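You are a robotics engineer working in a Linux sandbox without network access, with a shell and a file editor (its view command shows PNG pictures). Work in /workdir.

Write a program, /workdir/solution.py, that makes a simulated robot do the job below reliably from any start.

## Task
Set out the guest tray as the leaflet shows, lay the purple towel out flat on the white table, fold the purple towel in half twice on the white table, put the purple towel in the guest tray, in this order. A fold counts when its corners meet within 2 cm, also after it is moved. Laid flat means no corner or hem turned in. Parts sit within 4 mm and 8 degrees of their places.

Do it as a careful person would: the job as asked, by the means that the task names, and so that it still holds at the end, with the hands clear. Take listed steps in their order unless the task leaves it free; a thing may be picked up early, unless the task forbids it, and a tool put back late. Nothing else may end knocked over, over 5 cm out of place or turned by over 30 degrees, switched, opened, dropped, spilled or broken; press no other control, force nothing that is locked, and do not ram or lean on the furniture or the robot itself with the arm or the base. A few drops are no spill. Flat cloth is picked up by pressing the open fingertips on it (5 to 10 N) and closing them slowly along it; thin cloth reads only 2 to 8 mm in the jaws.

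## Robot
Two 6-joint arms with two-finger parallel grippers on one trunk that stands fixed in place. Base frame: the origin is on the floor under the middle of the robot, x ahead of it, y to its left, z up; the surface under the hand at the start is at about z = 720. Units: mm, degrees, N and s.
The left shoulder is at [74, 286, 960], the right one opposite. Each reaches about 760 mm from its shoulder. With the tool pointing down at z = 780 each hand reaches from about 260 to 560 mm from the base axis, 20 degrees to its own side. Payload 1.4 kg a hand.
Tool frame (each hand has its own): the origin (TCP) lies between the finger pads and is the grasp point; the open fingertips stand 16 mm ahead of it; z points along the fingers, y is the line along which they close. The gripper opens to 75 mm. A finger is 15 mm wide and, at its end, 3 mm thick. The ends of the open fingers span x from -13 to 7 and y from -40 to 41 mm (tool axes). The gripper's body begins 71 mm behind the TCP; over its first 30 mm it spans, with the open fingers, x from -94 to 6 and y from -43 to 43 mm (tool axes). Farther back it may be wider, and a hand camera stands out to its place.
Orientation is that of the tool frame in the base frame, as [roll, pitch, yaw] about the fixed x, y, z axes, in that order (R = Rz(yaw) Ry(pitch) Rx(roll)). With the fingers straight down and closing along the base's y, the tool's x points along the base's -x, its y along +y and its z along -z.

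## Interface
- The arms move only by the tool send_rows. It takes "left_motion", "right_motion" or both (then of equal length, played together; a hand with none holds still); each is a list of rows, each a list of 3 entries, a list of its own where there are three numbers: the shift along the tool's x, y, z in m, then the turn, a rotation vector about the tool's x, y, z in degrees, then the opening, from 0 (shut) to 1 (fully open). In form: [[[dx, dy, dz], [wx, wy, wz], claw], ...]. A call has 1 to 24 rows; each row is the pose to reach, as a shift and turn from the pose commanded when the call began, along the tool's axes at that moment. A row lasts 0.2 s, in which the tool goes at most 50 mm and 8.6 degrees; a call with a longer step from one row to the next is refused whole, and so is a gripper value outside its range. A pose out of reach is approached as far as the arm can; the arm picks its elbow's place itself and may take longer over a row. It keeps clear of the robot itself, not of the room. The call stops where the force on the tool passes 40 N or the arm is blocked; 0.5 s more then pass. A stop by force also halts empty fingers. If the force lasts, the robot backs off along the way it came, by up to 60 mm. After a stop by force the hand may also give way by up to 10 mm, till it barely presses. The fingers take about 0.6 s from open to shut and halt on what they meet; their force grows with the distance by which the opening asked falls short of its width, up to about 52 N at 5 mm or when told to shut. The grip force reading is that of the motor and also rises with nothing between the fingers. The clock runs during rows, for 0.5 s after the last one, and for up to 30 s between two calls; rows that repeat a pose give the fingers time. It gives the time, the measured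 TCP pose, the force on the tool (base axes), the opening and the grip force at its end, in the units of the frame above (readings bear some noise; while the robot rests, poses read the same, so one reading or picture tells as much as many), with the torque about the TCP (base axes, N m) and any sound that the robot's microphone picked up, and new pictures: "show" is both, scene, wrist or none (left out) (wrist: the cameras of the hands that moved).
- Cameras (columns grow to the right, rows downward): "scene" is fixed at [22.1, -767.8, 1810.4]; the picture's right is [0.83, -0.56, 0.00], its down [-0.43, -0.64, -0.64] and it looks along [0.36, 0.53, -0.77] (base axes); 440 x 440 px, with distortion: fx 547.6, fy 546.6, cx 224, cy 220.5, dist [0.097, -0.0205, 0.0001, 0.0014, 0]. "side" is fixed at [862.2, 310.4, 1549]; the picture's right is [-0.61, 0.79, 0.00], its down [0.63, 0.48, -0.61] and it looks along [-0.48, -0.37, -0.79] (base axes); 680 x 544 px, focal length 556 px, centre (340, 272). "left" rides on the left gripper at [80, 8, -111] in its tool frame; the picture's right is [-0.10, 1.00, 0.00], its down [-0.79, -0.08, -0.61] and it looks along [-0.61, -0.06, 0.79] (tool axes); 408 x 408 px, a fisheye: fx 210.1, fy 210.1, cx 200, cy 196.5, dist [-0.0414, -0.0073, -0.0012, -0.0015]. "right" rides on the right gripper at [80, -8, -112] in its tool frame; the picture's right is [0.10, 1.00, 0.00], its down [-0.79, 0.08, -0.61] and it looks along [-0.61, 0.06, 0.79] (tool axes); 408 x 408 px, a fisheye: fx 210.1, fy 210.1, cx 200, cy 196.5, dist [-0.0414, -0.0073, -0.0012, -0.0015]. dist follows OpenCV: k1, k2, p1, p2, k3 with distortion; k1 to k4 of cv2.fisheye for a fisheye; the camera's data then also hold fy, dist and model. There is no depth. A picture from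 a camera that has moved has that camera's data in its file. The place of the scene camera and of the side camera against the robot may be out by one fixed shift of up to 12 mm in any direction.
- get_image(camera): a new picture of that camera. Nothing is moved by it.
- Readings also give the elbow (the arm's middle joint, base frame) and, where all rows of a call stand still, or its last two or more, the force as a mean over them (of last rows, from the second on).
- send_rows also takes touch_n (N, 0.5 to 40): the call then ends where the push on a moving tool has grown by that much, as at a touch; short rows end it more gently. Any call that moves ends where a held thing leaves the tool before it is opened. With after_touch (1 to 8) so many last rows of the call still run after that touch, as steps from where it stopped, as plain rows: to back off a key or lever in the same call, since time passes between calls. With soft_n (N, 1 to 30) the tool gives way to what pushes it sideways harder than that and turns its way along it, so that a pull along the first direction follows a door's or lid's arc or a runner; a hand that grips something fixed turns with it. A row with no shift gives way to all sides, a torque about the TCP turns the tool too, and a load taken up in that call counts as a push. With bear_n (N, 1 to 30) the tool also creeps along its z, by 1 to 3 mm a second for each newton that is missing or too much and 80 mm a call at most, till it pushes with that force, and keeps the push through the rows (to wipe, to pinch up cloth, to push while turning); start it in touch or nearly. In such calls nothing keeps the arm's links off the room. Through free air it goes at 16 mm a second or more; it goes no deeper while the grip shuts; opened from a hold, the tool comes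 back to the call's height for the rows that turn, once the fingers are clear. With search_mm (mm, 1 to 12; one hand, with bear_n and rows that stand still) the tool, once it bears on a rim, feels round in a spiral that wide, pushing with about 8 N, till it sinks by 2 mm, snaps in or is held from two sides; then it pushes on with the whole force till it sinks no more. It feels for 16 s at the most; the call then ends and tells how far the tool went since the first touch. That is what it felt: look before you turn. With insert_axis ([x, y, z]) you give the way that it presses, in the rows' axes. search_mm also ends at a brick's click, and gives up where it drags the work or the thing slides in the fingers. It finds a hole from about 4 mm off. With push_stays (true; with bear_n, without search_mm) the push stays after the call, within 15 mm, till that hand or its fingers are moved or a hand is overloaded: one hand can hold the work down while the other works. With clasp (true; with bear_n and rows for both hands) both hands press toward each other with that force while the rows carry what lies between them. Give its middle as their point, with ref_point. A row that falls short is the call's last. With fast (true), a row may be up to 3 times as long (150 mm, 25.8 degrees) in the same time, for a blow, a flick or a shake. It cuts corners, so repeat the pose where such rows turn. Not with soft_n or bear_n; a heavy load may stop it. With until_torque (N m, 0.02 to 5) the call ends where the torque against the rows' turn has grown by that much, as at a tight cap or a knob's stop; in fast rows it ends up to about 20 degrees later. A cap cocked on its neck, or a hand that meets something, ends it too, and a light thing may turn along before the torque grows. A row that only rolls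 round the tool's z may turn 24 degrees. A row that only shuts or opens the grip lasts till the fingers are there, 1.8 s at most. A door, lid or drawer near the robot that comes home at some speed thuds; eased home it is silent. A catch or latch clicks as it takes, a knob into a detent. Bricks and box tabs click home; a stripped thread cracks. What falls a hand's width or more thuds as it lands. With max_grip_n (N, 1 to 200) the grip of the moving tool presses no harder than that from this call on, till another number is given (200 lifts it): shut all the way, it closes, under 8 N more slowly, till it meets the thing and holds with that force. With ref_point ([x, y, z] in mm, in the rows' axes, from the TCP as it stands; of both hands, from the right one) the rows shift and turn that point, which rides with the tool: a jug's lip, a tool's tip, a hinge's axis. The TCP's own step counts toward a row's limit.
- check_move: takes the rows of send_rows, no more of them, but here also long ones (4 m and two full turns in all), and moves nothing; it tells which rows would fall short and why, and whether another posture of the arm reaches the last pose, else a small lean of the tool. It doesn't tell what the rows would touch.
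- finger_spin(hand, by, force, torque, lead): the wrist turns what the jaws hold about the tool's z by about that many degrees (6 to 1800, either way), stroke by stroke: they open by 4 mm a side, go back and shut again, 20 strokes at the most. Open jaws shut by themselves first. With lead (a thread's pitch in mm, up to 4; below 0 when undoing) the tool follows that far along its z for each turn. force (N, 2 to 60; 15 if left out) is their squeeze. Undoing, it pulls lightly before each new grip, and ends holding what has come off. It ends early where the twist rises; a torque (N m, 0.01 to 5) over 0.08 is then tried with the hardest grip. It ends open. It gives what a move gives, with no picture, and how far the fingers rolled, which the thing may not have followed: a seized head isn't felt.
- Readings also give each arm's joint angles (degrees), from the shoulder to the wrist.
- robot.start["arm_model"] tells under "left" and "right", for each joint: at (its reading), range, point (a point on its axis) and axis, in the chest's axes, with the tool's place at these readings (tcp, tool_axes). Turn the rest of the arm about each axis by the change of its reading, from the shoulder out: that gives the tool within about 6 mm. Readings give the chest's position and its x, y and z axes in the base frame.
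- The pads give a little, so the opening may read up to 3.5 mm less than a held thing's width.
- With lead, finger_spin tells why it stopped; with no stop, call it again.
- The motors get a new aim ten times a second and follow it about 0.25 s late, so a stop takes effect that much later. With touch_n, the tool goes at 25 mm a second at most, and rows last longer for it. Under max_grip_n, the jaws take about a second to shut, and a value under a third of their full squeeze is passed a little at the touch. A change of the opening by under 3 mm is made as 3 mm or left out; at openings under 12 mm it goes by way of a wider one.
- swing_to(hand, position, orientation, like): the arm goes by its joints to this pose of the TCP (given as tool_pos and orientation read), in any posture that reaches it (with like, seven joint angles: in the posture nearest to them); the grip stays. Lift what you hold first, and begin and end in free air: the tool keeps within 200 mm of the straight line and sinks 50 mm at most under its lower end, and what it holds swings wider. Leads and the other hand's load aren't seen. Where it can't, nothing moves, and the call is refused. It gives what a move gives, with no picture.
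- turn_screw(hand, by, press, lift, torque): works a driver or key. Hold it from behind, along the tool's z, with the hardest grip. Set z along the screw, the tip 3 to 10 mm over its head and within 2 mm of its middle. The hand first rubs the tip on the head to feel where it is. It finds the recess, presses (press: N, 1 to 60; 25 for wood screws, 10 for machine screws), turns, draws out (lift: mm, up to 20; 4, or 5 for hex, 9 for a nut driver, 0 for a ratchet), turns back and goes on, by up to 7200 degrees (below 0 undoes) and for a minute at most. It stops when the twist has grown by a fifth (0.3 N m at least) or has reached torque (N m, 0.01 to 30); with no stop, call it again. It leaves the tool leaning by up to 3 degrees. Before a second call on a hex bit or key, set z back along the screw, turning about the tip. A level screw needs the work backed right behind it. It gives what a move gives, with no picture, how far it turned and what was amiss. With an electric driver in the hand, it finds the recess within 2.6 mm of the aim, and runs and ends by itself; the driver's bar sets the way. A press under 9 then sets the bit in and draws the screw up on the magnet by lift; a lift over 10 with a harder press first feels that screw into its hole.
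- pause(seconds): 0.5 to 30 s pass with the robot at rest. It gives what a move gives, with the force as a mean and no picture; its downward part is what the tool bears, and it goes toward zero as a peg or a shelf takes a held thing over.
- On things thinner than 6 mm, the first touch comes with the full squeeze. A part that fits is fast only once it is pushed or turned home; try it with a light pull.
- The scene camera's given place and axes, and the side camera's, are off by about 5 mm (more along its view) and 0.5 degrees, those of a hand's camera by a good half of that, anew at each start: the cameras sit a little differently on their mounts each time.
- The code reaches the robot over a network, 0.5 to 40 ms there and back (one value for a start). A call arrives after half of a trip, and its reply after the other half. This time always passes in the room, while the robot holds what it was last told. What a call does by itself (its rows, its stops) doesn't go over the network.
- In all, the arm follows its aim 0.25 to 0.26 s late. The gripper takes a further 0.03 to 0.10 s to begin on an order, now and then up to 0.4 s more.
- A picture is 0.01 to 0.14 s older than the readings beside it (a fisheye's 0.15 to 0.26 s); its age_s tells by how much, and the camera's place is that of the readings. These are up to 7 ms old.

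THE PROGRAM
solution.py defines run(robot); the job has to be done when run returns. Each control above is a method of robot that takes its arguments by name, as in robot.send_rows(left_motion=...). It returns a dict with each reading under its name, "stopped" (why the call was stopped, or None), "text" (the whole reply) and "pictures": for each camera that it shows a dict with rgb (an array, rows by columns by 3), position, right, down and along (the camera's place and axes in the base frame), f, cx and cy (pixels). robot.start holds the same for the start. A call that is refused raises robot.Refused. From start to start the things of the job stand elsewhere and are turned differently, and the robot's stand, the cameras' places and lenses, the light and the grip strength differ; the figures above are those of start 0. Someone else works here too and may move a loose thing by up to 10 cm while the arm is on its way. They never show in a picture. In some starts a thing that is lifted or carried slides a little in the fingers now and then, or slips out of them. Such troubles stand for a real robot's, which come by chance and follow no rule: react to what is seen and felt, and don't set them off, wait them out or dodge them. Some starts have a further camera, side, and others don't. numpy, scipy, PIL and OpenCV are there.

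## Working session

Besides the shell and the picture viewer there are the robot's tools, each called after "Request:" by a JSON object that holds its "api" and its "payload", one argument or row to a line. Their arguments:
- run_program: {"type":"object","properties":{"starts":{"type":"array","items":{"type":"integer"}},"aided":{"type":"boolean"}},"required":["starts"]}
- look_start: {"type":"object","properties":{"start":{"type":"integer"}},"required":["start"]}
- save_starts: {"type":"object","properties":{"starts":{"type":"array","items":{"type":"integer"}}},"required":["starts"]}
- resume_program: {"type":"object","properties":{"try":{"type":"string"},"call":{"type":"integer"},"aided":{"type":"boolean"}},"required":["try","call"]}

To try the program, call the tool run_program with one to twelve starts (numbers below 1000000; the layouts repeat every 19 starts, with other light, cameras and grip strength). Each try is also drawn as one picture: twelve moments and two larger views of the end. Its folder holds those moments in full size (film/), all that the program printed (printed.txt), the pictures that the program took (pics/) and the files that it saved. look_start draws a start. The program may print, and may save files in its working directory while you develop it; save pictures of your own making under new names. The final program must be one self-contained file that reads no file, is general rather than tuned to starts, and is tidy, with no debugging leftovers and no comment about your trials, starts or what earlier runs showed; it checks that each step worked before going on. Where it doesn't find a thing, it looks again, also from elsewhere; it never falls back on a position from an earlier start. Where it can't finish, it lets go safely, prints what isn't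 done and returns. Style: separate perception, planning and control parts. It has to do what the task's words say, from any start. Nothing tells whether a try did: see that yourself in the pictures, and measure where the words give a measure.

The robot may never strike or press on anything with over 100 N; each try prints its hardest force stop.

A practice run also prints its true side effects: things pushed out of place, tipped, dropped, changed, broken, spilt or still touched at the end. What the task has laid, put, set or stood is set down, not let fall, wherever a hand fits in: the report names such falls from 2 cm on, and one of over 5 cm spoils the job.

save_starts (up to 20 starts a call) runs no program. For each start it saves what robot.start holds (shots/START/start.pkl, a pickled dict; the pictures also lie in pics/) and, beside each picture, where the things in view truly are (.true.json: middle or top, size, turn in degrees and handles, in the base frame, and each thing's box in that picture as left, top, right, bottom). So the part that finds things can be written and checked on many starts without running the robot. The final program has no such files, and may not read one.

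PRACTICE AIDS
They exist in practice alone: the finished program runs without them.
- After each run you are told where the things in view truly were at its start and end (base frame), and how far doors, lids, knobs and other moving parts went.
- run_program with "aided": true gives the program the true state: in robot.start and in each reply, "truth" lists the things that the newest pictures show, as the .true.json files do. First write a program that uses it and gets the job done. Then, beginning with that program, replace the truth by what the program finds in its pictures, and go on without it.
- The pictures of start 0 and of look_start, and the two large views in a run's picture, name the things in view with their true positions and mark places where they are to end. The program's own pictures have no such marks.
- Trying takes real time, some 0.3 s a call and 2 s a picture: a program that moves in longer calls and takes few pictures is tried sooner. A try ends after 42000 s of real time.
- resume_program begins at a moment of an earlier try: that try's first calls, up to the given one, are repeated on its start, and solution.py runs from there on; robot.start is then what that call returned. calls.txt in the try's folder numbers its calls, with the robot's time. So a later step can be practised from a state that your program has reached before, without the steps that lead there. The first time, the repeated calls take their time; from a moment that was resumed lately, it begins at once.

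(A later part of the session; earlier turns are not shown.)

Request:
{"api": "run_program", "payload": {
  "starts": [171,172,173,174,175,176,177,178,179,180,181,182],
  "aided": true
}}

```text
start 171: the program ran to its end; ended at 331 s after 231 calls; force stops 0; side effects: none; picture: runs/048_start171/film.png
truly, at the start (base frame, mm): small shampoo bottle middle [465.0, -385.0, 770.0], turned -83.0 degrees; small conditioner bottle middle [530.0, -315.0, 770.0], turned -84.0 degrees; small body wash bottle middle [530.0, -385.0, 770.0], turned -97.0 degrees; small lotion bottle middle [465.0, -315.0, 770.0], turned -97.0 degrees; china soap dish middle [375.0, -323.0, 736.0], turned -88.0 degrees; guest soap middle [290.0, -395.0, 739.0], turned -92.0 degrees; cotton pad jar middle [387.0, -403.0, 756.0], turned -90.0 degrees; wooden jar lid middle [278.0, -320.0, 737.0], turned -88.0 degrees; purple towel middle [584.0, 277.0, 733.0], its own corners [[713.0, 147.0, 727.0], [669.0, 414.0, 723.0], [427.0, 391.0, 725.0], [495.0, 143.0, 723.0]], 53% lying open; white table top [615.0, -260.0, 720.0], turned -90.0 degrees; guest tray top [405.0, -55.0, 734.0], turned -90.0 degrees; bamboo guest tray middle [405.0, -112.0, 741.0], turned -90.0 degrees; green work board middle [395.0, -190.0, 724.0], turned -90.0 degrees
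truly, at the end (base frame, mm): small shampoo bottle middle [465.0, -385.0, 770.0], turned -83.0 degrees; small conditioner bottle middle [530.0, -315.0, 770.0], turned -84.0 degrees; small body wash bottle middle [530.0, -385.0, 770.0], turned -97.0 degrees; small lotion bottle middle [465.0, -315.0, 770.0], turned -97.0 degrees; china soap dish middle [375.0, -323.0, 736.0], turned -88.0 degrees; guest soap middle [290.0, -395.0, 739.0], turned -92.0 degrees; cotton pad jar middle [387.0, -403.0, 756.0], turned -90.0 degrees; wooden jar lid middle [278.0, -320.0, 737.0], turned -88.0 degrees; purple towel middle [411.0, -65.0, 747.0], its own corners [[503.0, -28.0, 754.0], [501.0, 17.0, 737.0], [497.0, 14.0, 743.0], [519.0, -23.0, 737.0]], 29% lying open; white table top [615.0, -260.0, 720.0], turned -90.0 degrees; guest tray top [403.0, -55.0, 734.0], turned -90.0 degrees; bamboo guest tray middle [404.0, -112.0, 741.0], turned -90.0 degrees; green work board middle [395.0, -190.0, 724.0], turned -90.0 degrees; guest tray leaflet middle [755.0, -262.0, 853.0], turned -97.0 degrees

start 172: the program ran to its end; ended at 319 s after 244 calls; force stops 0; side effects: none; picture: runs/048_start172/film.png
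truly, at the start (base frame, mm): small shampoo bottle middle [420.0, -409.0, 770.0], turned 45.0 degrees; small conditioner bottle middle [495.0, -301.0, 770.0], turned 177.0 degrees; small body wash bottle middle [480.0, -385.0, 770.0], turned -97.0 degrees; small lotion bottle middle [396.0, -299.0, 770.0], turned -4.0 degrees; china soap dish middle [325.0, -323.0, 736.0], turned -88.0 degrees; guest soap middle [240.0, -395.0, 739.0], turned -92.0 degrees; cotton pad jar middle [337.0, -403.0, 756.0], turned -90.0 degrees; wooden jar lid middle [228.0, -320.0, 737.0], turned -88.0 degrees; purple towel middle [547.0, 276.0, 733.0], its own corners [[581.0, 96.0, 727.0], [695.0, 342.0, 723.0], [482.0, 459.0, 725.0], [399.0, 215.0, 723.0]], 54% lying open; white table top [565.0, -260.0, 720.0], turned -90.0 degrees; guest tray top [355.0, -55.0, 734.0], turned -90.0 degrees; bamboo guest tray middle [355.0, -112.0, 741.0], turned -90.0 degrees; green work board middle [345.0, -190.0, 724.0], turned -90.0 degrees
truly, at the end (base frame, mm): small shampoo bottle middle [420.0, -409.0, 770.0], turned 45.0 degrees; small conditioner bottle middle [495.0, -301.0, 770.0], turned 177.0 degrees; small body wash bottle middle [480.0, -385.0, 770.0], turned -97.0 degrees; small lotion bottle middle [396.0, -299.0, 770.0], turned -4.0 degrees; china soap dish middle [325.0, -323.0, 736.0], turned -88.0 degrees; guest soap middle [240.0, -395.0, 739.0], turned -92.0 degrees; cotton pad jar middle [337.0, -403.0, 756.0], turned -90.0 degrees; wooden jar lid middle [228.0, -320.0, 737.0], turned -88.0 degrees; purple towel middle [419.0, 179.0, 727.0], its own corners [[339.0, 53.0, 728.0], [576.0, 123.0, 723.0], [574.0, 131.0, 729.0], [346.0, 60.0, 732.0]], 48% lying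 open; white table top [565.0, -260.0, 720.0], turned -90.0 degrees; guest tray top [355.0, -55.0, 734.0], turned -90.0 degrees; bamboo guest tray middle [355.0, -112.0, 741.0], turned -90.0 degrees; green work board middle [345.0, -190.0, 724.0], turned -90.0 degrees; guest tray leaflet middle [648.0, -135.0, 853.0], turned -89.0 degrees

start 173: the program ran to its end; ended at 236 s after 170 calls; force stops 0; side effects: none; picture: runs/048_start173/film.png
truly, at the start (base frame, mm): small shampoo bottle middle [415.0, -435.0, 770.0], turned -83.0 degrees; small conditioner bottle middle [488.0, -356.0, 770.0], turned -94.0 degrees; small body wash bottle middle [480.0, -435.0, 770.0], turned -97.0 degrees; small lotion bottle middle [415.0, -365.0, 770.0], turned -97.0 degrees; china soap dish middle [325.0, -373.0, 736.0], turned -88.0 degrees; guest soap middle [240.0, -445.0, 739.0], turned -92.0 degrees; cotton pad jar middle [354.0, -460.0, 756.0], turned -68.0 degrees; wooden jar lid middle [228.0, -370.0, 737.0], turned -88.0 degrees; purple towel middle [569.0, 234.0, 733.0], its own corners [[618.0, 57.0, 727.0], [711.0, 312.0, 723.0], [489.0, 411.0, 725.0], [426.0, 160.0, 723.0]], 54% lying open; white table top [565.0, -310.0, 720.0], turned -90.0 degrees; guest tray top [355.0, -105.0, 734.0], turned -90.0 degrees; bamboo guest tray middle [355.0, -162.0, 741.0], turned -90.0 degrees; green work board middle [345.0, -240.0, 724.0], turned -90.0 degrees
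truly, at the end (base frame, mm): small shampoo bottle middle [415.0, -435.0, 770.0], turned -83.0 degrees; small conditioner bottle middle [488.0, -356.0, 770.0], turned -94.0 degrees; small body wash bottle middle [480.0, -435.0, 770.0], turned -97.0 degrees; small lotion bottle middle [415.0, -365.0, 770.0], turned -97.0 degrees; china soap dish middle [325.0, -373.0, 736.0], turned -88.0 degrees; guest soap middle [240.0, -445.0, 739.0], turned -92.0 degrees; cotton pad jar middle [354.0, -460.0, 756.0], turned -68.0 degrees; wooden jar lid middle [228.0, -370.0, 737.0], turned -88.0 degrees; purple towel middle [445.0, 144.0, 727.0], its own corners [[330.0, 35.0, 754.0], [578.0, 56.0, 723.0], [581.0, 59.0, 728.0], [344.0, 36.0, 758.0]], 50% lying open; white table top [565.0, -310.0, 720.0], turned -90.0 degrees; guest tray top [355.0, -105.0, 734.0], turned -90.0 degrees; bamboo guest tray middle [355.0, -162.0, 741.0], turned -90.0 degrees; green work board middle [345.0, -240.0, 724.0], turned -90.0 degrees

start 174: the program ran to its end; ended at 192 s after 137 calls; force stops 0; side effects: none; picture: runs/048_start174/film.png
truly, at the start (base frame, mm): small shampoo bottle middle [415.0, -535.0, 770.0], turned -83.0 degrees; small conditioner bottle middle [472.0, -473.0, 770.0], turned -117.0 degrees; small body wash bottle middle [494.0, -548.0, 770.0], turned 58.0 degrees; small lotion bottle middle [415.0, -465.0, 770.0], turned -97.0 degrees; china soap dish middle [325.0, -473.0, 736.0], turned -88.0 degrees; guest soap middle [240.0, -545.0, 739.0], turned -92.0 degrees; cotton pad jar middle [308.0, -548.0, 756.0], turned 90.0 degrees; wooden jar lid middle [228.0, -470.0, 737.0], turned -88.0 degrees; purple towel middle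 [564.0, 101.0, 733.0], its own corners [[630.0, -70.0, 727.0], [697.0, 193.0, 723.0], [466.0, 270.0, 725.0], [429.0, 14.0, 723.0]], 54% lying open; white table top [565.0, -410.0, 720.0], turned -90.0 degrees; guest tray top [355.0, -205.0, 734.0], turned -90.0 degrees; green work board middle [345.0, -340.0, 724.0], turned -90.0 degrees; bamboo guest tray middle [355.0, -262.0, 741.0], turned -90.0 degrees; guest tray leaflet middle [680.0, -424.0, 853.0], turned -94.0 degrees
truly, at the end (base frame, mm): small shampoo bottle middle [415.0, -535.0, 770.0], turned -83.0 degrees; small conditioner bottle middle [472.0, -473.0, 770.0], turned -117.0 degrees; small body wash bottle middle [494.0, -548.0, 770.0], turned 58.0 degrees; small lotion bottle middle [415.0, -465.0, 770.0], turned -97.0 degrees; china soap dish middle [325.0, -473.0, 736.0], turned -88.0 degrees; guest soap middle [240.0, -545.0, 739.0], turned -92.0 degrees; cotton pad jar middle [308.0, -548.0, 756.0], turned 90.0 degrees; wooden jar lid middle [228.0, -470.0, 737.0], turned -88.0 degrees; purple towel middle [436.0, 127.0, 726.0], its own corners [[302.0, 11.0, 724.0], [570.0, 33.0, 723.0], [573.0, 37.0, 728.0], [323.0, 26.0, 746.0]], 51% lying open; white table top [565.0, -410.0, 720.0], turned -90.0 degrees; guest tray top [355.0, -205.0, 734.0], turned -90.0 degrees; bamboo guest tray middle [355.0, -262.0, 741.0], turned -90.0 degrees; green work board middle [345.0, -340.0, 724.0], turned -90.0 degrees

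start 175: the program ran to its end; ended at 336 s after 232 calls; force stops 0; side effects: none; picture: runs/048_start175/film.png
truly, at the start (base frame, mm): small shampoo bottle middle [416.0, -413.0, 770.0], turned -79.0 degrees; small conditioner bottle middle [493.0, -369.0, 770.0], turned -118.0 degrees; small body wash bottle middle [480.0, -435.0, 770.0], turned -97.0 degrees; small lotion bottle middle [415.0, -365.0, 770.0], turned -97.0 degrees; china soap dish middle [325.0, -373.0, 736.0], turned -88.0 degrees; guest soap middle [240.0, -445.0, 739.0], turned -92.0 degrees; cotton pad jar middle [337.0, -453.0, 756.0], turned -90.0 degrees; wooden jar lid middle [228.0, -370.0, 737.0], turned -88.0 degrees; purple towel middle [539.0, 226.0, 733.0], its own corners [[567.0, 45.0, 727.0], [689.0, 288.0, 723.0], [479.0, 412.0, 725.0], [389.0, 170.0, 723.0]], 54% lying open; white table top [565.0, -310.0, 720.0], turned -90.0 degrees; guest tray top [355.0, -105.0, 734.0], turned -90.0 degrees; bamboo guest tray middle [355.0, -162.0, 741.0], turned -90.0 degrees; green work board middle [345.0, -240.0, 724.0], turned -90.0 degrees
truly, at the end (base frame, mm): small shampoo bottle middle [416.0, -413.0, 770.0], turned -79.0 degrees; small conditioner bottle middle [493.0, -369.0, 770.0], turned -118.0 degrees; small body wash bottle middle [480.0, -435.0, 770.0], turned -97.0 degrees; small lotion bottle middle [415.0, -365.0, 770.0], turned -97.0 degrees; china soap dish middle [325.0, -373.0, 736.0], turned -88.0 degrees; guest soap middle [240.0, -445.0, 739.0], turned -92.0 degrees; cotton pad jar middle [337.0, -453.0, 756.0], turned -90.0 degrees; wooden jar lid middle [228.0, -370.0, 737.0], turned -88.0 degrees; purple towel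 middle [362.0, -96.0, 748.0], its own corners [[449.0, -27.0, 752.0], [449.0, -33.0, 737.0], [445.0, -26.0, 741.0], [442.0, -21.0, 747.0]], 25% lying open; white table top [565.0, -310.0, 720.0], turned -90.0 degrees; guest tray top [355.0, -105.0, 734.0], turned -90.0 degrees; bamboo guest tray middle [355.0, -162.0, 741.0], turned -90.0 degrees; green work board middle [345.0, -240.0, 724.0], turned -90.0 degrees; guest tray leaflet middle [692.0, -209.0, 853.0], turned -85.0 degrees

start 176: the program ran to its end; ended at 345 s after 242 calls; force stops 0; side effects: none; picture: runs/048_start176/film.png
truly, at the start (base frame, mm): small shampoo bottle middle [412.0, -472.0, 770.0], turned -106.0 degrees; small conditioner bottle middle [480.0, -415.0, 770.0], turned -84.0 degrees; small body wash bottle middle [480.0, -485.0, 770.0], turned -97.0 degrees; small lotion bottle middle [415.0, -415.0, 770.0], turned -97.0 degrees; china soap dish middle [325.0, -423.0, 736.0], turned -88.0 degrees; guest soap middle [240.0, -495.0, 739.0], turned -92.0 degrees; cotton pad jar middle [337.0, -503.0, 756.0], turned -90.0 degrees; wooden jar lid middle [228.0, -420.0, 737.0], turned -88.0 degrees; purple towel middle [529.0, 171.0, 733.0], its own corners [[549.0, -11.0, 727.0], [681.0, 226.0, 723.0], [477.0, 358.0, 725.0], [376.0, 121.0, 723.0]], 54% lying open; white table top [565.0, -360.0, 720.0], turned -90.0 degrees; guest tray top [355.0, -155.0, 734.0], turned -90.0 degrees; bamboo guest tray middle [355.0, -212.0, 741.0], turned -90.0 degrees; green work board middle [345.0, -290.0, 724.0], turned -90.0 degrees
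truly, at the end (base frame, mm): small shampoo bottle middle [412.0, -472.0, 770.0], turned -106.0 degrees; small conditioner bottle middle [480.0, -415.0, 770.0], turned -84.0 degrees; small body wash bottle middle [480.0, -485.0, 770.0], turned -97.0 degrees; small lotion bottle middle [415.0, -415.0, 770.0], turned -97.0 degrees; china soap dish middle [325.0, -423.0, 736.0], turned -88.0 degrees; guest soap middle [240.0, -495.0, 739.0], turned -92.0 degrees; cotton pad jar middle [337.0, -503.0, 756.0], turned -90.0 degrees; wooden jar lid middle [228.0, -420.0, 737.0], turned -88.0 degrees; purple towel middle [366.0, -145.0, 748.0], its own corners [[461.0, -78.0, 766.0], [457.0, -93.0, 737.0], [458.0, -87.0, 743.0], [457.0, -76.0, 754.0]], 25% lying open; white table top [565.0, -360.0, 720.0], turned -90.0 degrees; guest tray top [355.0, -155.0, 734.0], turned -90.0 degrees; bamboo guest tray middle [355.0, -212.0, 741.0], turned -90.0 degrees; green work board middle [345.0, -290.0, 724.0], turned -90.0 degrees; guest tray leaflet middle [673.0, -268.0, 853.0], turned -99.0 degrees

start 177: the program ran to its end; ended at 325 s after 241 calls; force stops 0; side effects: none; picture: runs/048_start177/film.png
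truly, at the start (base frame, mm): small shampoo bottle middle [419.0, -410.0, 770.0], turned 89.0 degrees; small conditioner bottle middle [480.0, -365.0, 770.0], turned -84.0 degrees; small body wash bottle middle [480.0, -435.0, 770.0], turned -97.0 degrees; small lotion bottle middle [415.0, -365.0, 770.0], turned -97.0 degrees; china soap dish middle [325.0, -373.0, 736.0], turned -88.0 degrees; guest soap middle [240.0, -445.0, 739.0], turned -92.0 degrees; cotton pad jar middle [352.0, -469.0, 756.0], turned -22.0 degrees; wooden jar lid middle [228.0, -370.0, 737.0], turned -88.0 degrees; purple towel middle [524.0, 222.0, 733.0], its own corners [[579.0, 47.0, 727.0], [663.0, 305.0, 723.0], [438.0, 396.0, 725.0], [384.0, 144.0, 723.0]], 54% lying open; white table top [565.0, -310.0, 720.0], turned -90.0 degrees; guest tray top [355.0, -105.0, 734.0], turned -90.0 degrees; bamboo guest tray middle [355.0, -162.0, 741.0], turned -90.0 degrees; green work board middle [345.0, -240.0, 724.0], turned -90.0 degrees
truly, at the end (base frame, mm): small shampoo bottle middle [419.0, -410.0, 770.0], turned 89.0 degrees; small conditioner bottle middle [480.0, -365.0, 770.0], turned -84.0 degrees; small body wash bottle middle [480.0, -435.0, 770.0], turned -97.0 degrees; small lotion bottle middle [415.0, -365.0, 770.0], turned -97.0 degrees; china soap dish middle [325.0, -373.0, 736.0], turned -88.0 degrees; guest soap middle [240.0, -445.0, 739.0], turned -92.0 degrees; cotton pad jar middle [352.0, -469.0, 756.0], turned -22.0 degrees; wooden jar lid middle [228.0, -370.0, 737.0], turned -88.0 degrees; purple towel middle [421.0, 148.0, 727.0], its own corners [[307.0, 24.0, 724.0], [569.0, 83.0, 723.0], [573.0, 81.0, 728.0], [326.0, 29.0, 737.0]], 50% lying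 open; white table top [565.0, -310.0, 720.0], turned -90.0 degrees; guest tray top [355.0, -105.0, 734.0], turned -90.0 degrees; bamboo guest tray middle [355.0, -162.0, 741.0], turned -90.0 degrees; green work board middle [345.0, -240.0, 724.0], turned -90.0 degrees

start 178: the program ran to its end; ended at 383 s after 271 calls; force stops 0; side effects: none; picture: runs/048_start178/film.png
truly, at the start (base frame, mm): small shampoo bottle middle [402.0, -365.0, 770.0], turned -173.0 degrees; small conditioner bottle middle [480.0, -265.0, 770.0], turned -84.0 degrees; small body wash bottle middle [480.0, -335.0, 770.0], turned -97.0 degrees; small lotion bottle middle [415.0, -265.0, 770.0], turned -97.0 degrees; china soap dish middle [325.0, -273.0, 736.0], turned -88.0 degrees; guest soap middle [240.0, -345.0, 739.0], turned -92.0 degrees; cotton pad jar middle [337.0, -353.0, 756.0], turned -90.0 degrees; wooden jar lid middle [228.0, -270.0, 737.0], turned -88.0 degrees; purple towel middle [464.0, 329.0, 733.0], its own corners [[498.0, 149.0, 727.0], [612.0, 396.0, 723.0], [398.0, 512.0, 725.0], [316.0, 268.0, 723.0]], 54% lying open; white table top [565.0, -210.0, 720.0], turned -90.0 degrees; guest tray top [355.0, -5.0, 734.0], turned -90.0 degrees; bamboo guest tray middle [355.0, -62.0, 741.0], turned -90.0 degrees; green work board middle [345.0, -140.0, 724.0], turned -90.0 degrees
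truly, at the end (base frame, mm): small shampoo bottle middle [402.0, -365.0, 770.0], turned -173.0 degrees; small conditioner bottle middle [480.0, -265.0, 770.0], turned -84.0 degrees; small body wash bottle middle [480.0, -335.0, 770.0], turned -97.0 degrees; small lotion bottle middle [415.0, -265.0, 770.0], turned -97.0 degrees; china soap dish middle [325.0, -273.0, 736.0], turned -88.0 degrees; guest soap middle [240.0, -345.0, 739.0], turned -92.0 degrees; cotton pad jar middle [337.0, -353.0, 756.0], turned -90.0 degrees; wooden jar lid middle [228.0, -270.0, 737.0], turned -88.0 degrees; purple towel middle [360.0, -4.0, 748.0], its own corners [[431.0, 60.0, 761.0], [459.0, 71.0, 737.0], [454.0, 66.0, 744.0], [447.0, 72.0, 753.0]], 25% lying open; white table top [565.0, -210.0, 720.0], turned -90.0 degrees; guest tray top [355.0, -5.0, 734.0], turned -90.0 degrees; bamboo guest tray middle [355.0, -62.0, 741.0], turned -90.0 degrees; green work board middle [345.0, -140.0, 724.0], turned -90.0 degrees; guest tray leaflet middle [671.0, -221.0, 853.0], turned -104.0 degrees

start 179: the program ran to its end; ended at 344 s after 246 calls; force stops 0; side effects: none; picture: runs/048_start179/film.png
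truly, at the start (base frame, mm): small shampoo bottle middle [415.0, -435.0, 770.0], turned -83.0 degrees; small conditioner bottle middle [480.0, -365.0, 770.0], turned -84.0 degrees; small body wash bottle middle [480.0, -435.0, 770.0], turned -97.0 degrees; small lotion bottle middle [415.0, -365.0, 770.0], turned -97.0 degrees; china soap dish middle [325.0, -373.0, 736.0], turned -88.0 degrees; guest soap middle [266.0, -464.0, 739.0], turned 86.0 degrees; cotton pad jar middle [337.0, -453.0, 756.0], turned -90.0 degrees; wooden jar lid middle [228.0, -370.0, 737.0], turned -88.0 degrees; purple towel middle [510.0, 218.0, 733.0], its own corners [[566.0, 43.0, 727.0], [649.0, 301.0, 723.0], [423.0, 392.0, 725.0], [370.0, 139.0, 723.0]], 54% lying open; white table top [565.0, -310.0, 720.0], turned -90.0 degrees; guest tray top [355.0, -105.0, 734.0], turned -90.0 degrees; bamboo guest tray middle [355.0, -162.0, 741.0], turned -90.0 degrees; green work board middle [345.0, -240.0, 724.0], turned -90.0 degrees
truly, at the end (base frame, mm): small shampoo bottle middle [415.0, -435.0, 770.0], turned -83.0 degrees; small conditioner bottle middle [480.0, -365.0, 770.0], turned -84.0 degrees; small body wash bottle middle [480.0, -435.0, 770.0], turned -97.0 degrees; small lotion bottle middle [415.0, -365.0, 770.0], turned -97.0 degrees; china soap dish middle [325.0, -373.0, 736.0], turned -88.0 degrees; guest soap middle [266.0, -464.0, 739.0], turned 86.0 degrees; cotton pad jar middle [337.0, -453.0, 756.0], turned -90.0 degrees; wooden jar lid middle [228.0, -370.0, 737.0], turned -88.0 degrees; purple towel middle [361.0, -92.0, 746.0], its own corners [[462.0, -28.0, 757.0], [455.0, -32.0, 737.0], [449.0, -28.0, 742.0], [455.0, -21.0, 747.0]], 27% lying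 open; white table top [565.0, -310.0, 720.0], turned -90.0 degrees; guest tray top [355.0, -105.0, 734.0], turned -90.0 degrees; bamboo guest tray middle [355.0, -162.0, 741.0], turned -90.0 degrees; green work board middle [345.0, -240.0, 724.0], turned -90.0 degrees; guest tray leaflet middle [675.0, -307.0, 853.0], turned -103.0 degrees

start 180: the program ran to its end; ended at 326 s after 232 calls; force stops 0; side effects: none; picture: runs/048_start180/film.png
truly, at the start (base frame, mm): small shampoo bottle middle [515.0, -335.0, 770.0], turned -83.0 degrees; small conditioner bottle middle [580.0, -265.0, 770.0], turned -84.0 degrees; small body wash bottle middle [580.0, -335.0, 770.0], turned -97.0 degrees; small lotion bottle middle [515.0, -265.0, 770.0], turned -97.0 degrees; china soap dish middle [425.0, -273.0, 736.0], turned -88.0 degrees; guest soap middle [367.0, -366.0, 739.0], turned 102.0 degrees; cotton pad jar middle [437.0, -353.0, 756.0], turned -90.0 degrees; wooden jar lid middle [328.0, -270.0, 737.0], turned -88.0 degrees; purple towel middle [586.0, 359.0, 733.0], its own corners [[662.0, 192.0, 727.0], [714.0, 458.0, 723.0], [479.0, 522.0, 725.0], [456.0, 265.0, 723.0]], 54% lying open; white table top [665.0, -210.0, 720.0], turned -90.0 degrees; guest tray top [455.0, -5.0, 734.0], turned -90.0 degrees; bamboo guest tray middle [455.0, -62.0, 741.0], turned -90.0 degrees; green work board middle [445.0, -140.0, 724.0], turned -90.0 degrees
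truly, at the end (base frame, mm): small shampoo bottle middle [515.0, -335.0, 770.0], turned -83.0 degrees; small conditioner bottle middle [580.0, -265.0, 770.0], turned -84.0 degrees; small body wash bottle middle [580.0, -335.0, 770.0], turned -97.0 degrees; small lotion bottle middle [515.0, -265.0, 770.0], turned -97.0 degrees; china soap dish middle [425.0, -273.0, 736.0], turned -88.0 degrees; guest soap middle [367.0, -366.0, 739.0], turned 102.0 degrees; cotton pad jar middle [437.0, -353.0, 756.0], turned -90.0 degrees; wooden jar lid middle [328.0, -270.0, 737.0], turned -88.0 degrees; purple towel middle [460.0, -8.0, 748.0], its own corners [[551.0, 59.0, 761.0], [546.0, 41.0, 747.0], [544.0, 51.0, 747.0], [550.0, 71.0, 749.0]], 27% lying open; white table top [665.0, -210.0, 720.0], turned -90.0 degrees; guest tray top [455.0, -5.0, 734.0], turned -90.0 degrees; bamboo guest tray middle [455.0, -62.0, 741.0], turned -90.0 degrees; green work board middle [445.0, -140.0, 724.0], turned -90.0 degrees; guest tray leaflet middle [742.0, -105.0, 853.0], turned -89.0 degrees

start 181: the program ran to its end; ended at 171 s after 115 calls; force stops 0; side effects: none; picture: runs/048_start181/film.png
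truly, at the start (base frame, mm): small shampoo bottle middle [421.0, -505.0, 770.0], turned -33.0 degrees; small conditioner bottle middle [480.0, -415.0, 770.0], turned -84.0 degrees; small body wash bottle middle [480.0, -485.0, 770.0], turned -97.0 degrees; small lotion bottle middle [415.0, -415.0, 770.0], turned -97.0 degrees; china soap dish middle [325.0, -423.0, 736.0], turned -88.0 degrees; guest soap middle [240.0, -495.0, 739.0], turned -92.0 degrees; cotton pad jar middle [337.0, -503.0, 756.0], turned -90.0 degrees; wooden jar lid middle [228.0, -420.0, 737.0], turned -88.0 degrees; purple towel middle [490.0, 188.0, 733.0], its own corners [[517.0, 7.0, 727.0], [640.0, 249.0, 723.0], [431.0, 374.0, 725.0], [340.0, 132.0, 723.0]], 54% lying open; white table top [565.0, -360.0, 720.0], turned -90.0 degrees; guest tray top [355.0, -155.0, 734.0], turned -90.0 degrees; bamboo guest tray middle [355.0, -212.0, 741.0], turned -90.0 degrees; green work board middle [345.0, -290.0, 724.0], turned -90.0 degrees
truly, at the end (base frame, mm): small shampoo bottle middle [421.0, -505.0, 770.0], turned -33.0 degrees; small conditioner bottle middle [480.0, -415.0, 770.0], turned -84.0 degrees; small body wash bottle middle [480.0, -485.0, 770.0], turned -97.0 degrees; small lotion bottle middle [415.0, -415.0, 770.0], turned -97.0 degrees; china soap dish middle [325.0, -423.0, 736.0], turned -88.0 degrees; guest soap middle [240.0, -495.0, 739.0], turned -92.0 degrees; cotton pad jar middle [337.0, -503.0, 756.0], turned -90.0 degrees; wooden jar lid middle [228.0, -420.0, 737.0], turned -88.0 degrees; purple towel middle [418.0, 117.0, 726.0], its own corners [[283.0, -1.0, 730.0], [552.0, 30.0, 723.0], [555.0, 29.0, 728.0], [295.0, 8.0, 732.0]], 50% lying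 open; white table top [565.0, -360.0, 720.0], turned -90.0 degrees; guest tray top [355.0, -155.0, 734.0], turned -90.0 degrees; bamboo guest tray middle [355.0, -212.0, 741.0], turned -90.0 degrees; green work board middle [345.0, -290.0, 724.0], turned -90.0 degrees

start 182: the program ran to its end; ended at 318 s after 235 calls; force stops 0; side effects: none; picture: runs/048_start182/film.png
truly, at the start (base frame, mm): small shampoo bottle middle [427.0, -461.0, 770.0], turned 150.0 degrees; small conditioner bottle middle [480.0, -365.0, 770.0], turned -84.0 degrees; small body wash bottle middle [403.0, -410.0, 770.0], turned -3.0 degrees; small lotion bottle middle [415.0, -365.0, 770.0], turned -97.0 degrees; china soap dish middle [325.0, -373.0, 736.0], turned -88.0 degrees; guest soap middle [240.0, -445.0, 739.0], turned -92.0 degrees; cotton pad jar middle [337.0, -453.0, 756.0], turned -90.0 degrees; wooden jar lid middle [228.0, -370.0, 737.0], turned -88.0 degrees; purple towel middle [565.0, 237.0, 733.0], its own corners [[585.0, 55.0, 727.0], [717.0, 292.0, 723.0], [513.0, 424.0, 725.0], [412.0, 187.0, 723.0]], 54% lying open; white table top [565.0, -310.0, 720.0], turned -90.0 degrees; guest tray top [355.0, -105.0, 734.0], turned -90.0 degrees; bamboo guest tray middle [355.0, -162.0, 741.0], turned -90.0 degrees; green work board middle [345.0, -240.0, 724.0], turned -90.0 degrees; guest tray leaflet middle [652.0, -405.0, 853.0], turned -95.0 degrees
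truly, at the end (base frame, mm): small shampoo bottle middle [427.0, -461.0, 770.0], turned 150.0 degrees; small conditioner bottle middle [480.0, -365.0, 770.0], turned -84.0 degrees; small body wash bottle middle [403.0, -410.0, 770.0], turned -3.0 degrees; small lotion bottle middle [415.0, -365.0, 770.0], turned -97.0 degrees; china soap dish middle [325.0, -373.0, 736.0], turned -88.0 degrees; guest soap middle [240.0, -445.0, 739.0], turned -92.0 degrees; cotton pad jar middle [337.0, -453.0, 756.0], turned -90.0 degrees; wooden jar lid middle [228.0, -370.0, 737.0], turned -88.0 degrees; purple towel middle [394.0, 146.0, 726.0], its own corners [[320.0, 2.0, 730.0], [556.0, 105.0, 723.0], [555.0, 109.0, 729.0], [309.0, 9.0, 735.0]], 50% lying open; white table top [565.0, -310.0, 720.0], turned -90.0 degrees; guest tray top [355.0, -105.0, 734.0], turned -90.0 degrees; bamboo guest tray middle [355.0, -162.0, 741.0], turned -90.0 degrees; green work board middle [345.0, -240.0, 724.0], turned -90.0 degrees
```

```bash
cd /workdir; ls runs | tail -15; for d in runs/048_*; do echo "== $d"; grep -E "STOPPED|CRASH|TROUBLE|not done|Not done|Traceback" $d/out.txt | head -8; done
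```

```text
047_start180
047_start181
047_start182
048_start171
048_start172
048_start173
048_start174
048_start175
048_start176
048_start177
048_start178
048_start179
048_start180
048_start181
048_start182
== runs/048_start171
== runs/048_start172
#240 t=313 w=2886 STOPPED the towel's edge isn't in the fingers
== runs/048_start173
#166 t=230 w=1779 STOPPED a move ended early (stopped in row 3 (left hand): the held thing left the tool; the commanded pose is now the measured one)
== runs/048_start174
#133 t=186 w=1254 STOPPED a move ended early (stopped in row 3 (left hand): the held thing left the tool; the commanded pose is now the measured one)
== runs/048_start175
== runs/048_start176
== runs/048_start177
#237 t=318 w=2963 STOPPED the towel's edge isn't in the fingers
== runs/048_start178
== runs/048_start179
== runs/048_start180
== runs/048_start181
#111 t=165 w=913 STOPPED a move ended early (stopped in row 3 (left hand): the held thing left the tool; the commanded pose is now the measured one)
== runs/048_start182
#231 t=311 w=2816 STOPPED the towel's edge isn't in the fingers
```

```bash
cd /workdir; cat exp/e41.py; cat t118.py; wc -l src/*.py
```

```text
import glob
def towel_only(robot):
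    rec = Recorder(robot); REC[:] = [rec]; rec.fake = getattr(type(robot), 'fake', False)
    if rec.fake: fake_all(rec)
    body = Body(rec); scene = Scene(body); towel = TowelWork(body, scene); scene.get_ready()
    old = sorted(glob.glob(f'/workdir/runs/045_start{START}/state*.pkl'), key=lambda f: int(f.split('state')[-1][:-4]))
    if old and not rec.fake:
        S = pickle.load(open(old[0], 'rb')); m = body.right.model; say('inject', len(m.sightings), len(S['right'][6]), scene.first.p - S['tray'][0], scene.tray.p - scene.first.p)
        m.sightings = S['right'][6]; m.shift_sightings(scene.tray.p - S['tray'][0])
    return rec, body, scene, towel
def finish(rec, towel, *steps):
    try:
        for step in steps: step()
    except (Trouble, rec.Refused) as t: rec.mark('STOPPED', t); towel.let_go()
    rec.mark('DONE'); rec.flush_view()

# bite, opening, tilt, follow, pace, inset
VAR = {'slow': (44, 62, 8, 22, 3.2, 26), 'strip': (51, 41, 5, 12, 4, 26), 'big': (54, 68, 6, 24, 5.5, 26), 'flat': (47, 58, 4, 20, 5, 26), 'inset': (47, 61, 7, 21, 5, 38)}
def experiment(robot):
    rec, body, scene, towel = towel_only(robot); come = towel.come_to; names = list(VAR); names = names[START % 5:] + names[:START % 5]
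    def setup(edge, name):
        edge.bite, edge.opening, tilt, edge.follow, edge.pace, inset = VAR[name]
        for e in edge.ends: e.tilt = tilt; e.short = edge.bite - (5 if e.flank < 0 else 6)
        edge.ends[0].inset = inset
    def come_to(edge):
        if edge.layers != 2: return come(edge)
        setup(edge, names[0]); come(edge)
        for k, name in enumerate(names[:4]):
            towel.find_corners(edge, edge.ends); trace('TRIAL', name, truth=True)
            towel.stand_on(edge, edge.ends, edge.force); towel.pinch(edge, edge.ends)
            towel.go({e.arm: [e.pinched.shifted(at_height(edge.way * 8, 48))] for e in edge.ends}, stride=20, dwell=2); towel.right.picture(); trace('LIFTED', truth=True)
            towel.go({e.arm: [e.pinched] for e in edge.ends}, stride=20, dwell=1)
            towel.rise(edge.arms, -3, rows=2, press=PULL_PRESS); towel.spread({e.arm: edge.pinch_pose(e) for e in edge.ends}, edge.opening)
            setup(edge, names[k + 1]); body.jaws(edge.arms, edge.opening)
        trace('FINAL', names[4]); return edge
    towel.come_to = come_to
    finish(rec, towel, towel.lay_flat, towel.fold_twice, towel.put_in_tray)
from dbg import *
import sys,re,glob
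rows=[]
for run0 in sys.argv[1:]:
  for d in sorted(glob.glob(f'runs/{run0}_start*')):
    run=d[5:];out=open(f'{d}/out.txt').read()
    a=re.search(r'#(\d+) .*TOWEL TURNED (\[\[.*?\]\])',out);b=re.search(r'#(\d+) .*TOWEL FOLD2 (\[\[.*?\]\])',out)
    if not b: continue
    T=np.array(eval(a[2]),float);F=np.array(eval(b[2]),float);S=out[a.start():b.start()].split('\n')
    V=[v for v in seen(run) if int(a[1])<v.n<=int(b[1]) and v.side=='right'];v=V[-1]
    C=np.array(v.truth['purple towel']['own_corners']);H=v.hand
    loc=(C-H.outward((0,0,16)))@H.R
    way=(T[1]-T[0])[:2];way/=np.linalg.norm(way);b0=(T[3]-T[0])[:2]@way;u0=-(T[3]-T[0])[:2]@left_of(way)
    P=[l for l in S if 'pinched' in l];w=[float(re.findall(r'\] (\S+) \|',l)[0]) for l in P]
    ip=next(i for i,l in enumerate(S) if 'pinched' in l);vec_=lambda l:[np.array(eval(x),float) for x in re.findall(r'(?<![\[,])\[-?\d+,-?\d+,-?\d+\]',l)]
    p0=vec_(S[ip-1]);rel=p0[0][:2]-T[0,:2]
    vv=F[:,0]-F[1,0];top=float(re.search(r'top (\S+)',out[b.start():])[1])
    print(run[:3],run[-3:],'b %2.0f u %2.0f in %2.0f bite %2.0f z %.0f F %2.0f'%(b0,u0,rel@left_of(way),rel@way+31,p0[0][2],p0[1][2]),'w',w,'c0',loc[0].round().astype(int),'c3',loc[3].round().astype(int),'| c0 %3.0f c3 %3.0f S %2.0f top %.0f'%(vv[0],vv[3],vv[3]-vv[0]+b0,top))
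    96 src/a_geometry.py
    38 src/b_shapes.py
    90 src/b_shapes_parts.py
   182 src/c_camera.py
   100 src/d_tray.py
   241 src/e_parts.py
   167 src/f_towel.py
   126 src/g_kinematics.py
    55 src/h_plan.py
   188 src/i0_part_plan.py
   309 src/i_towel_plan.py
   226 src/j_control.py
   100 src/k_scene.py
   341 src/l_parts.py
   325 src/m_towel.py
    28 src/z_run.py
  2612 total
```

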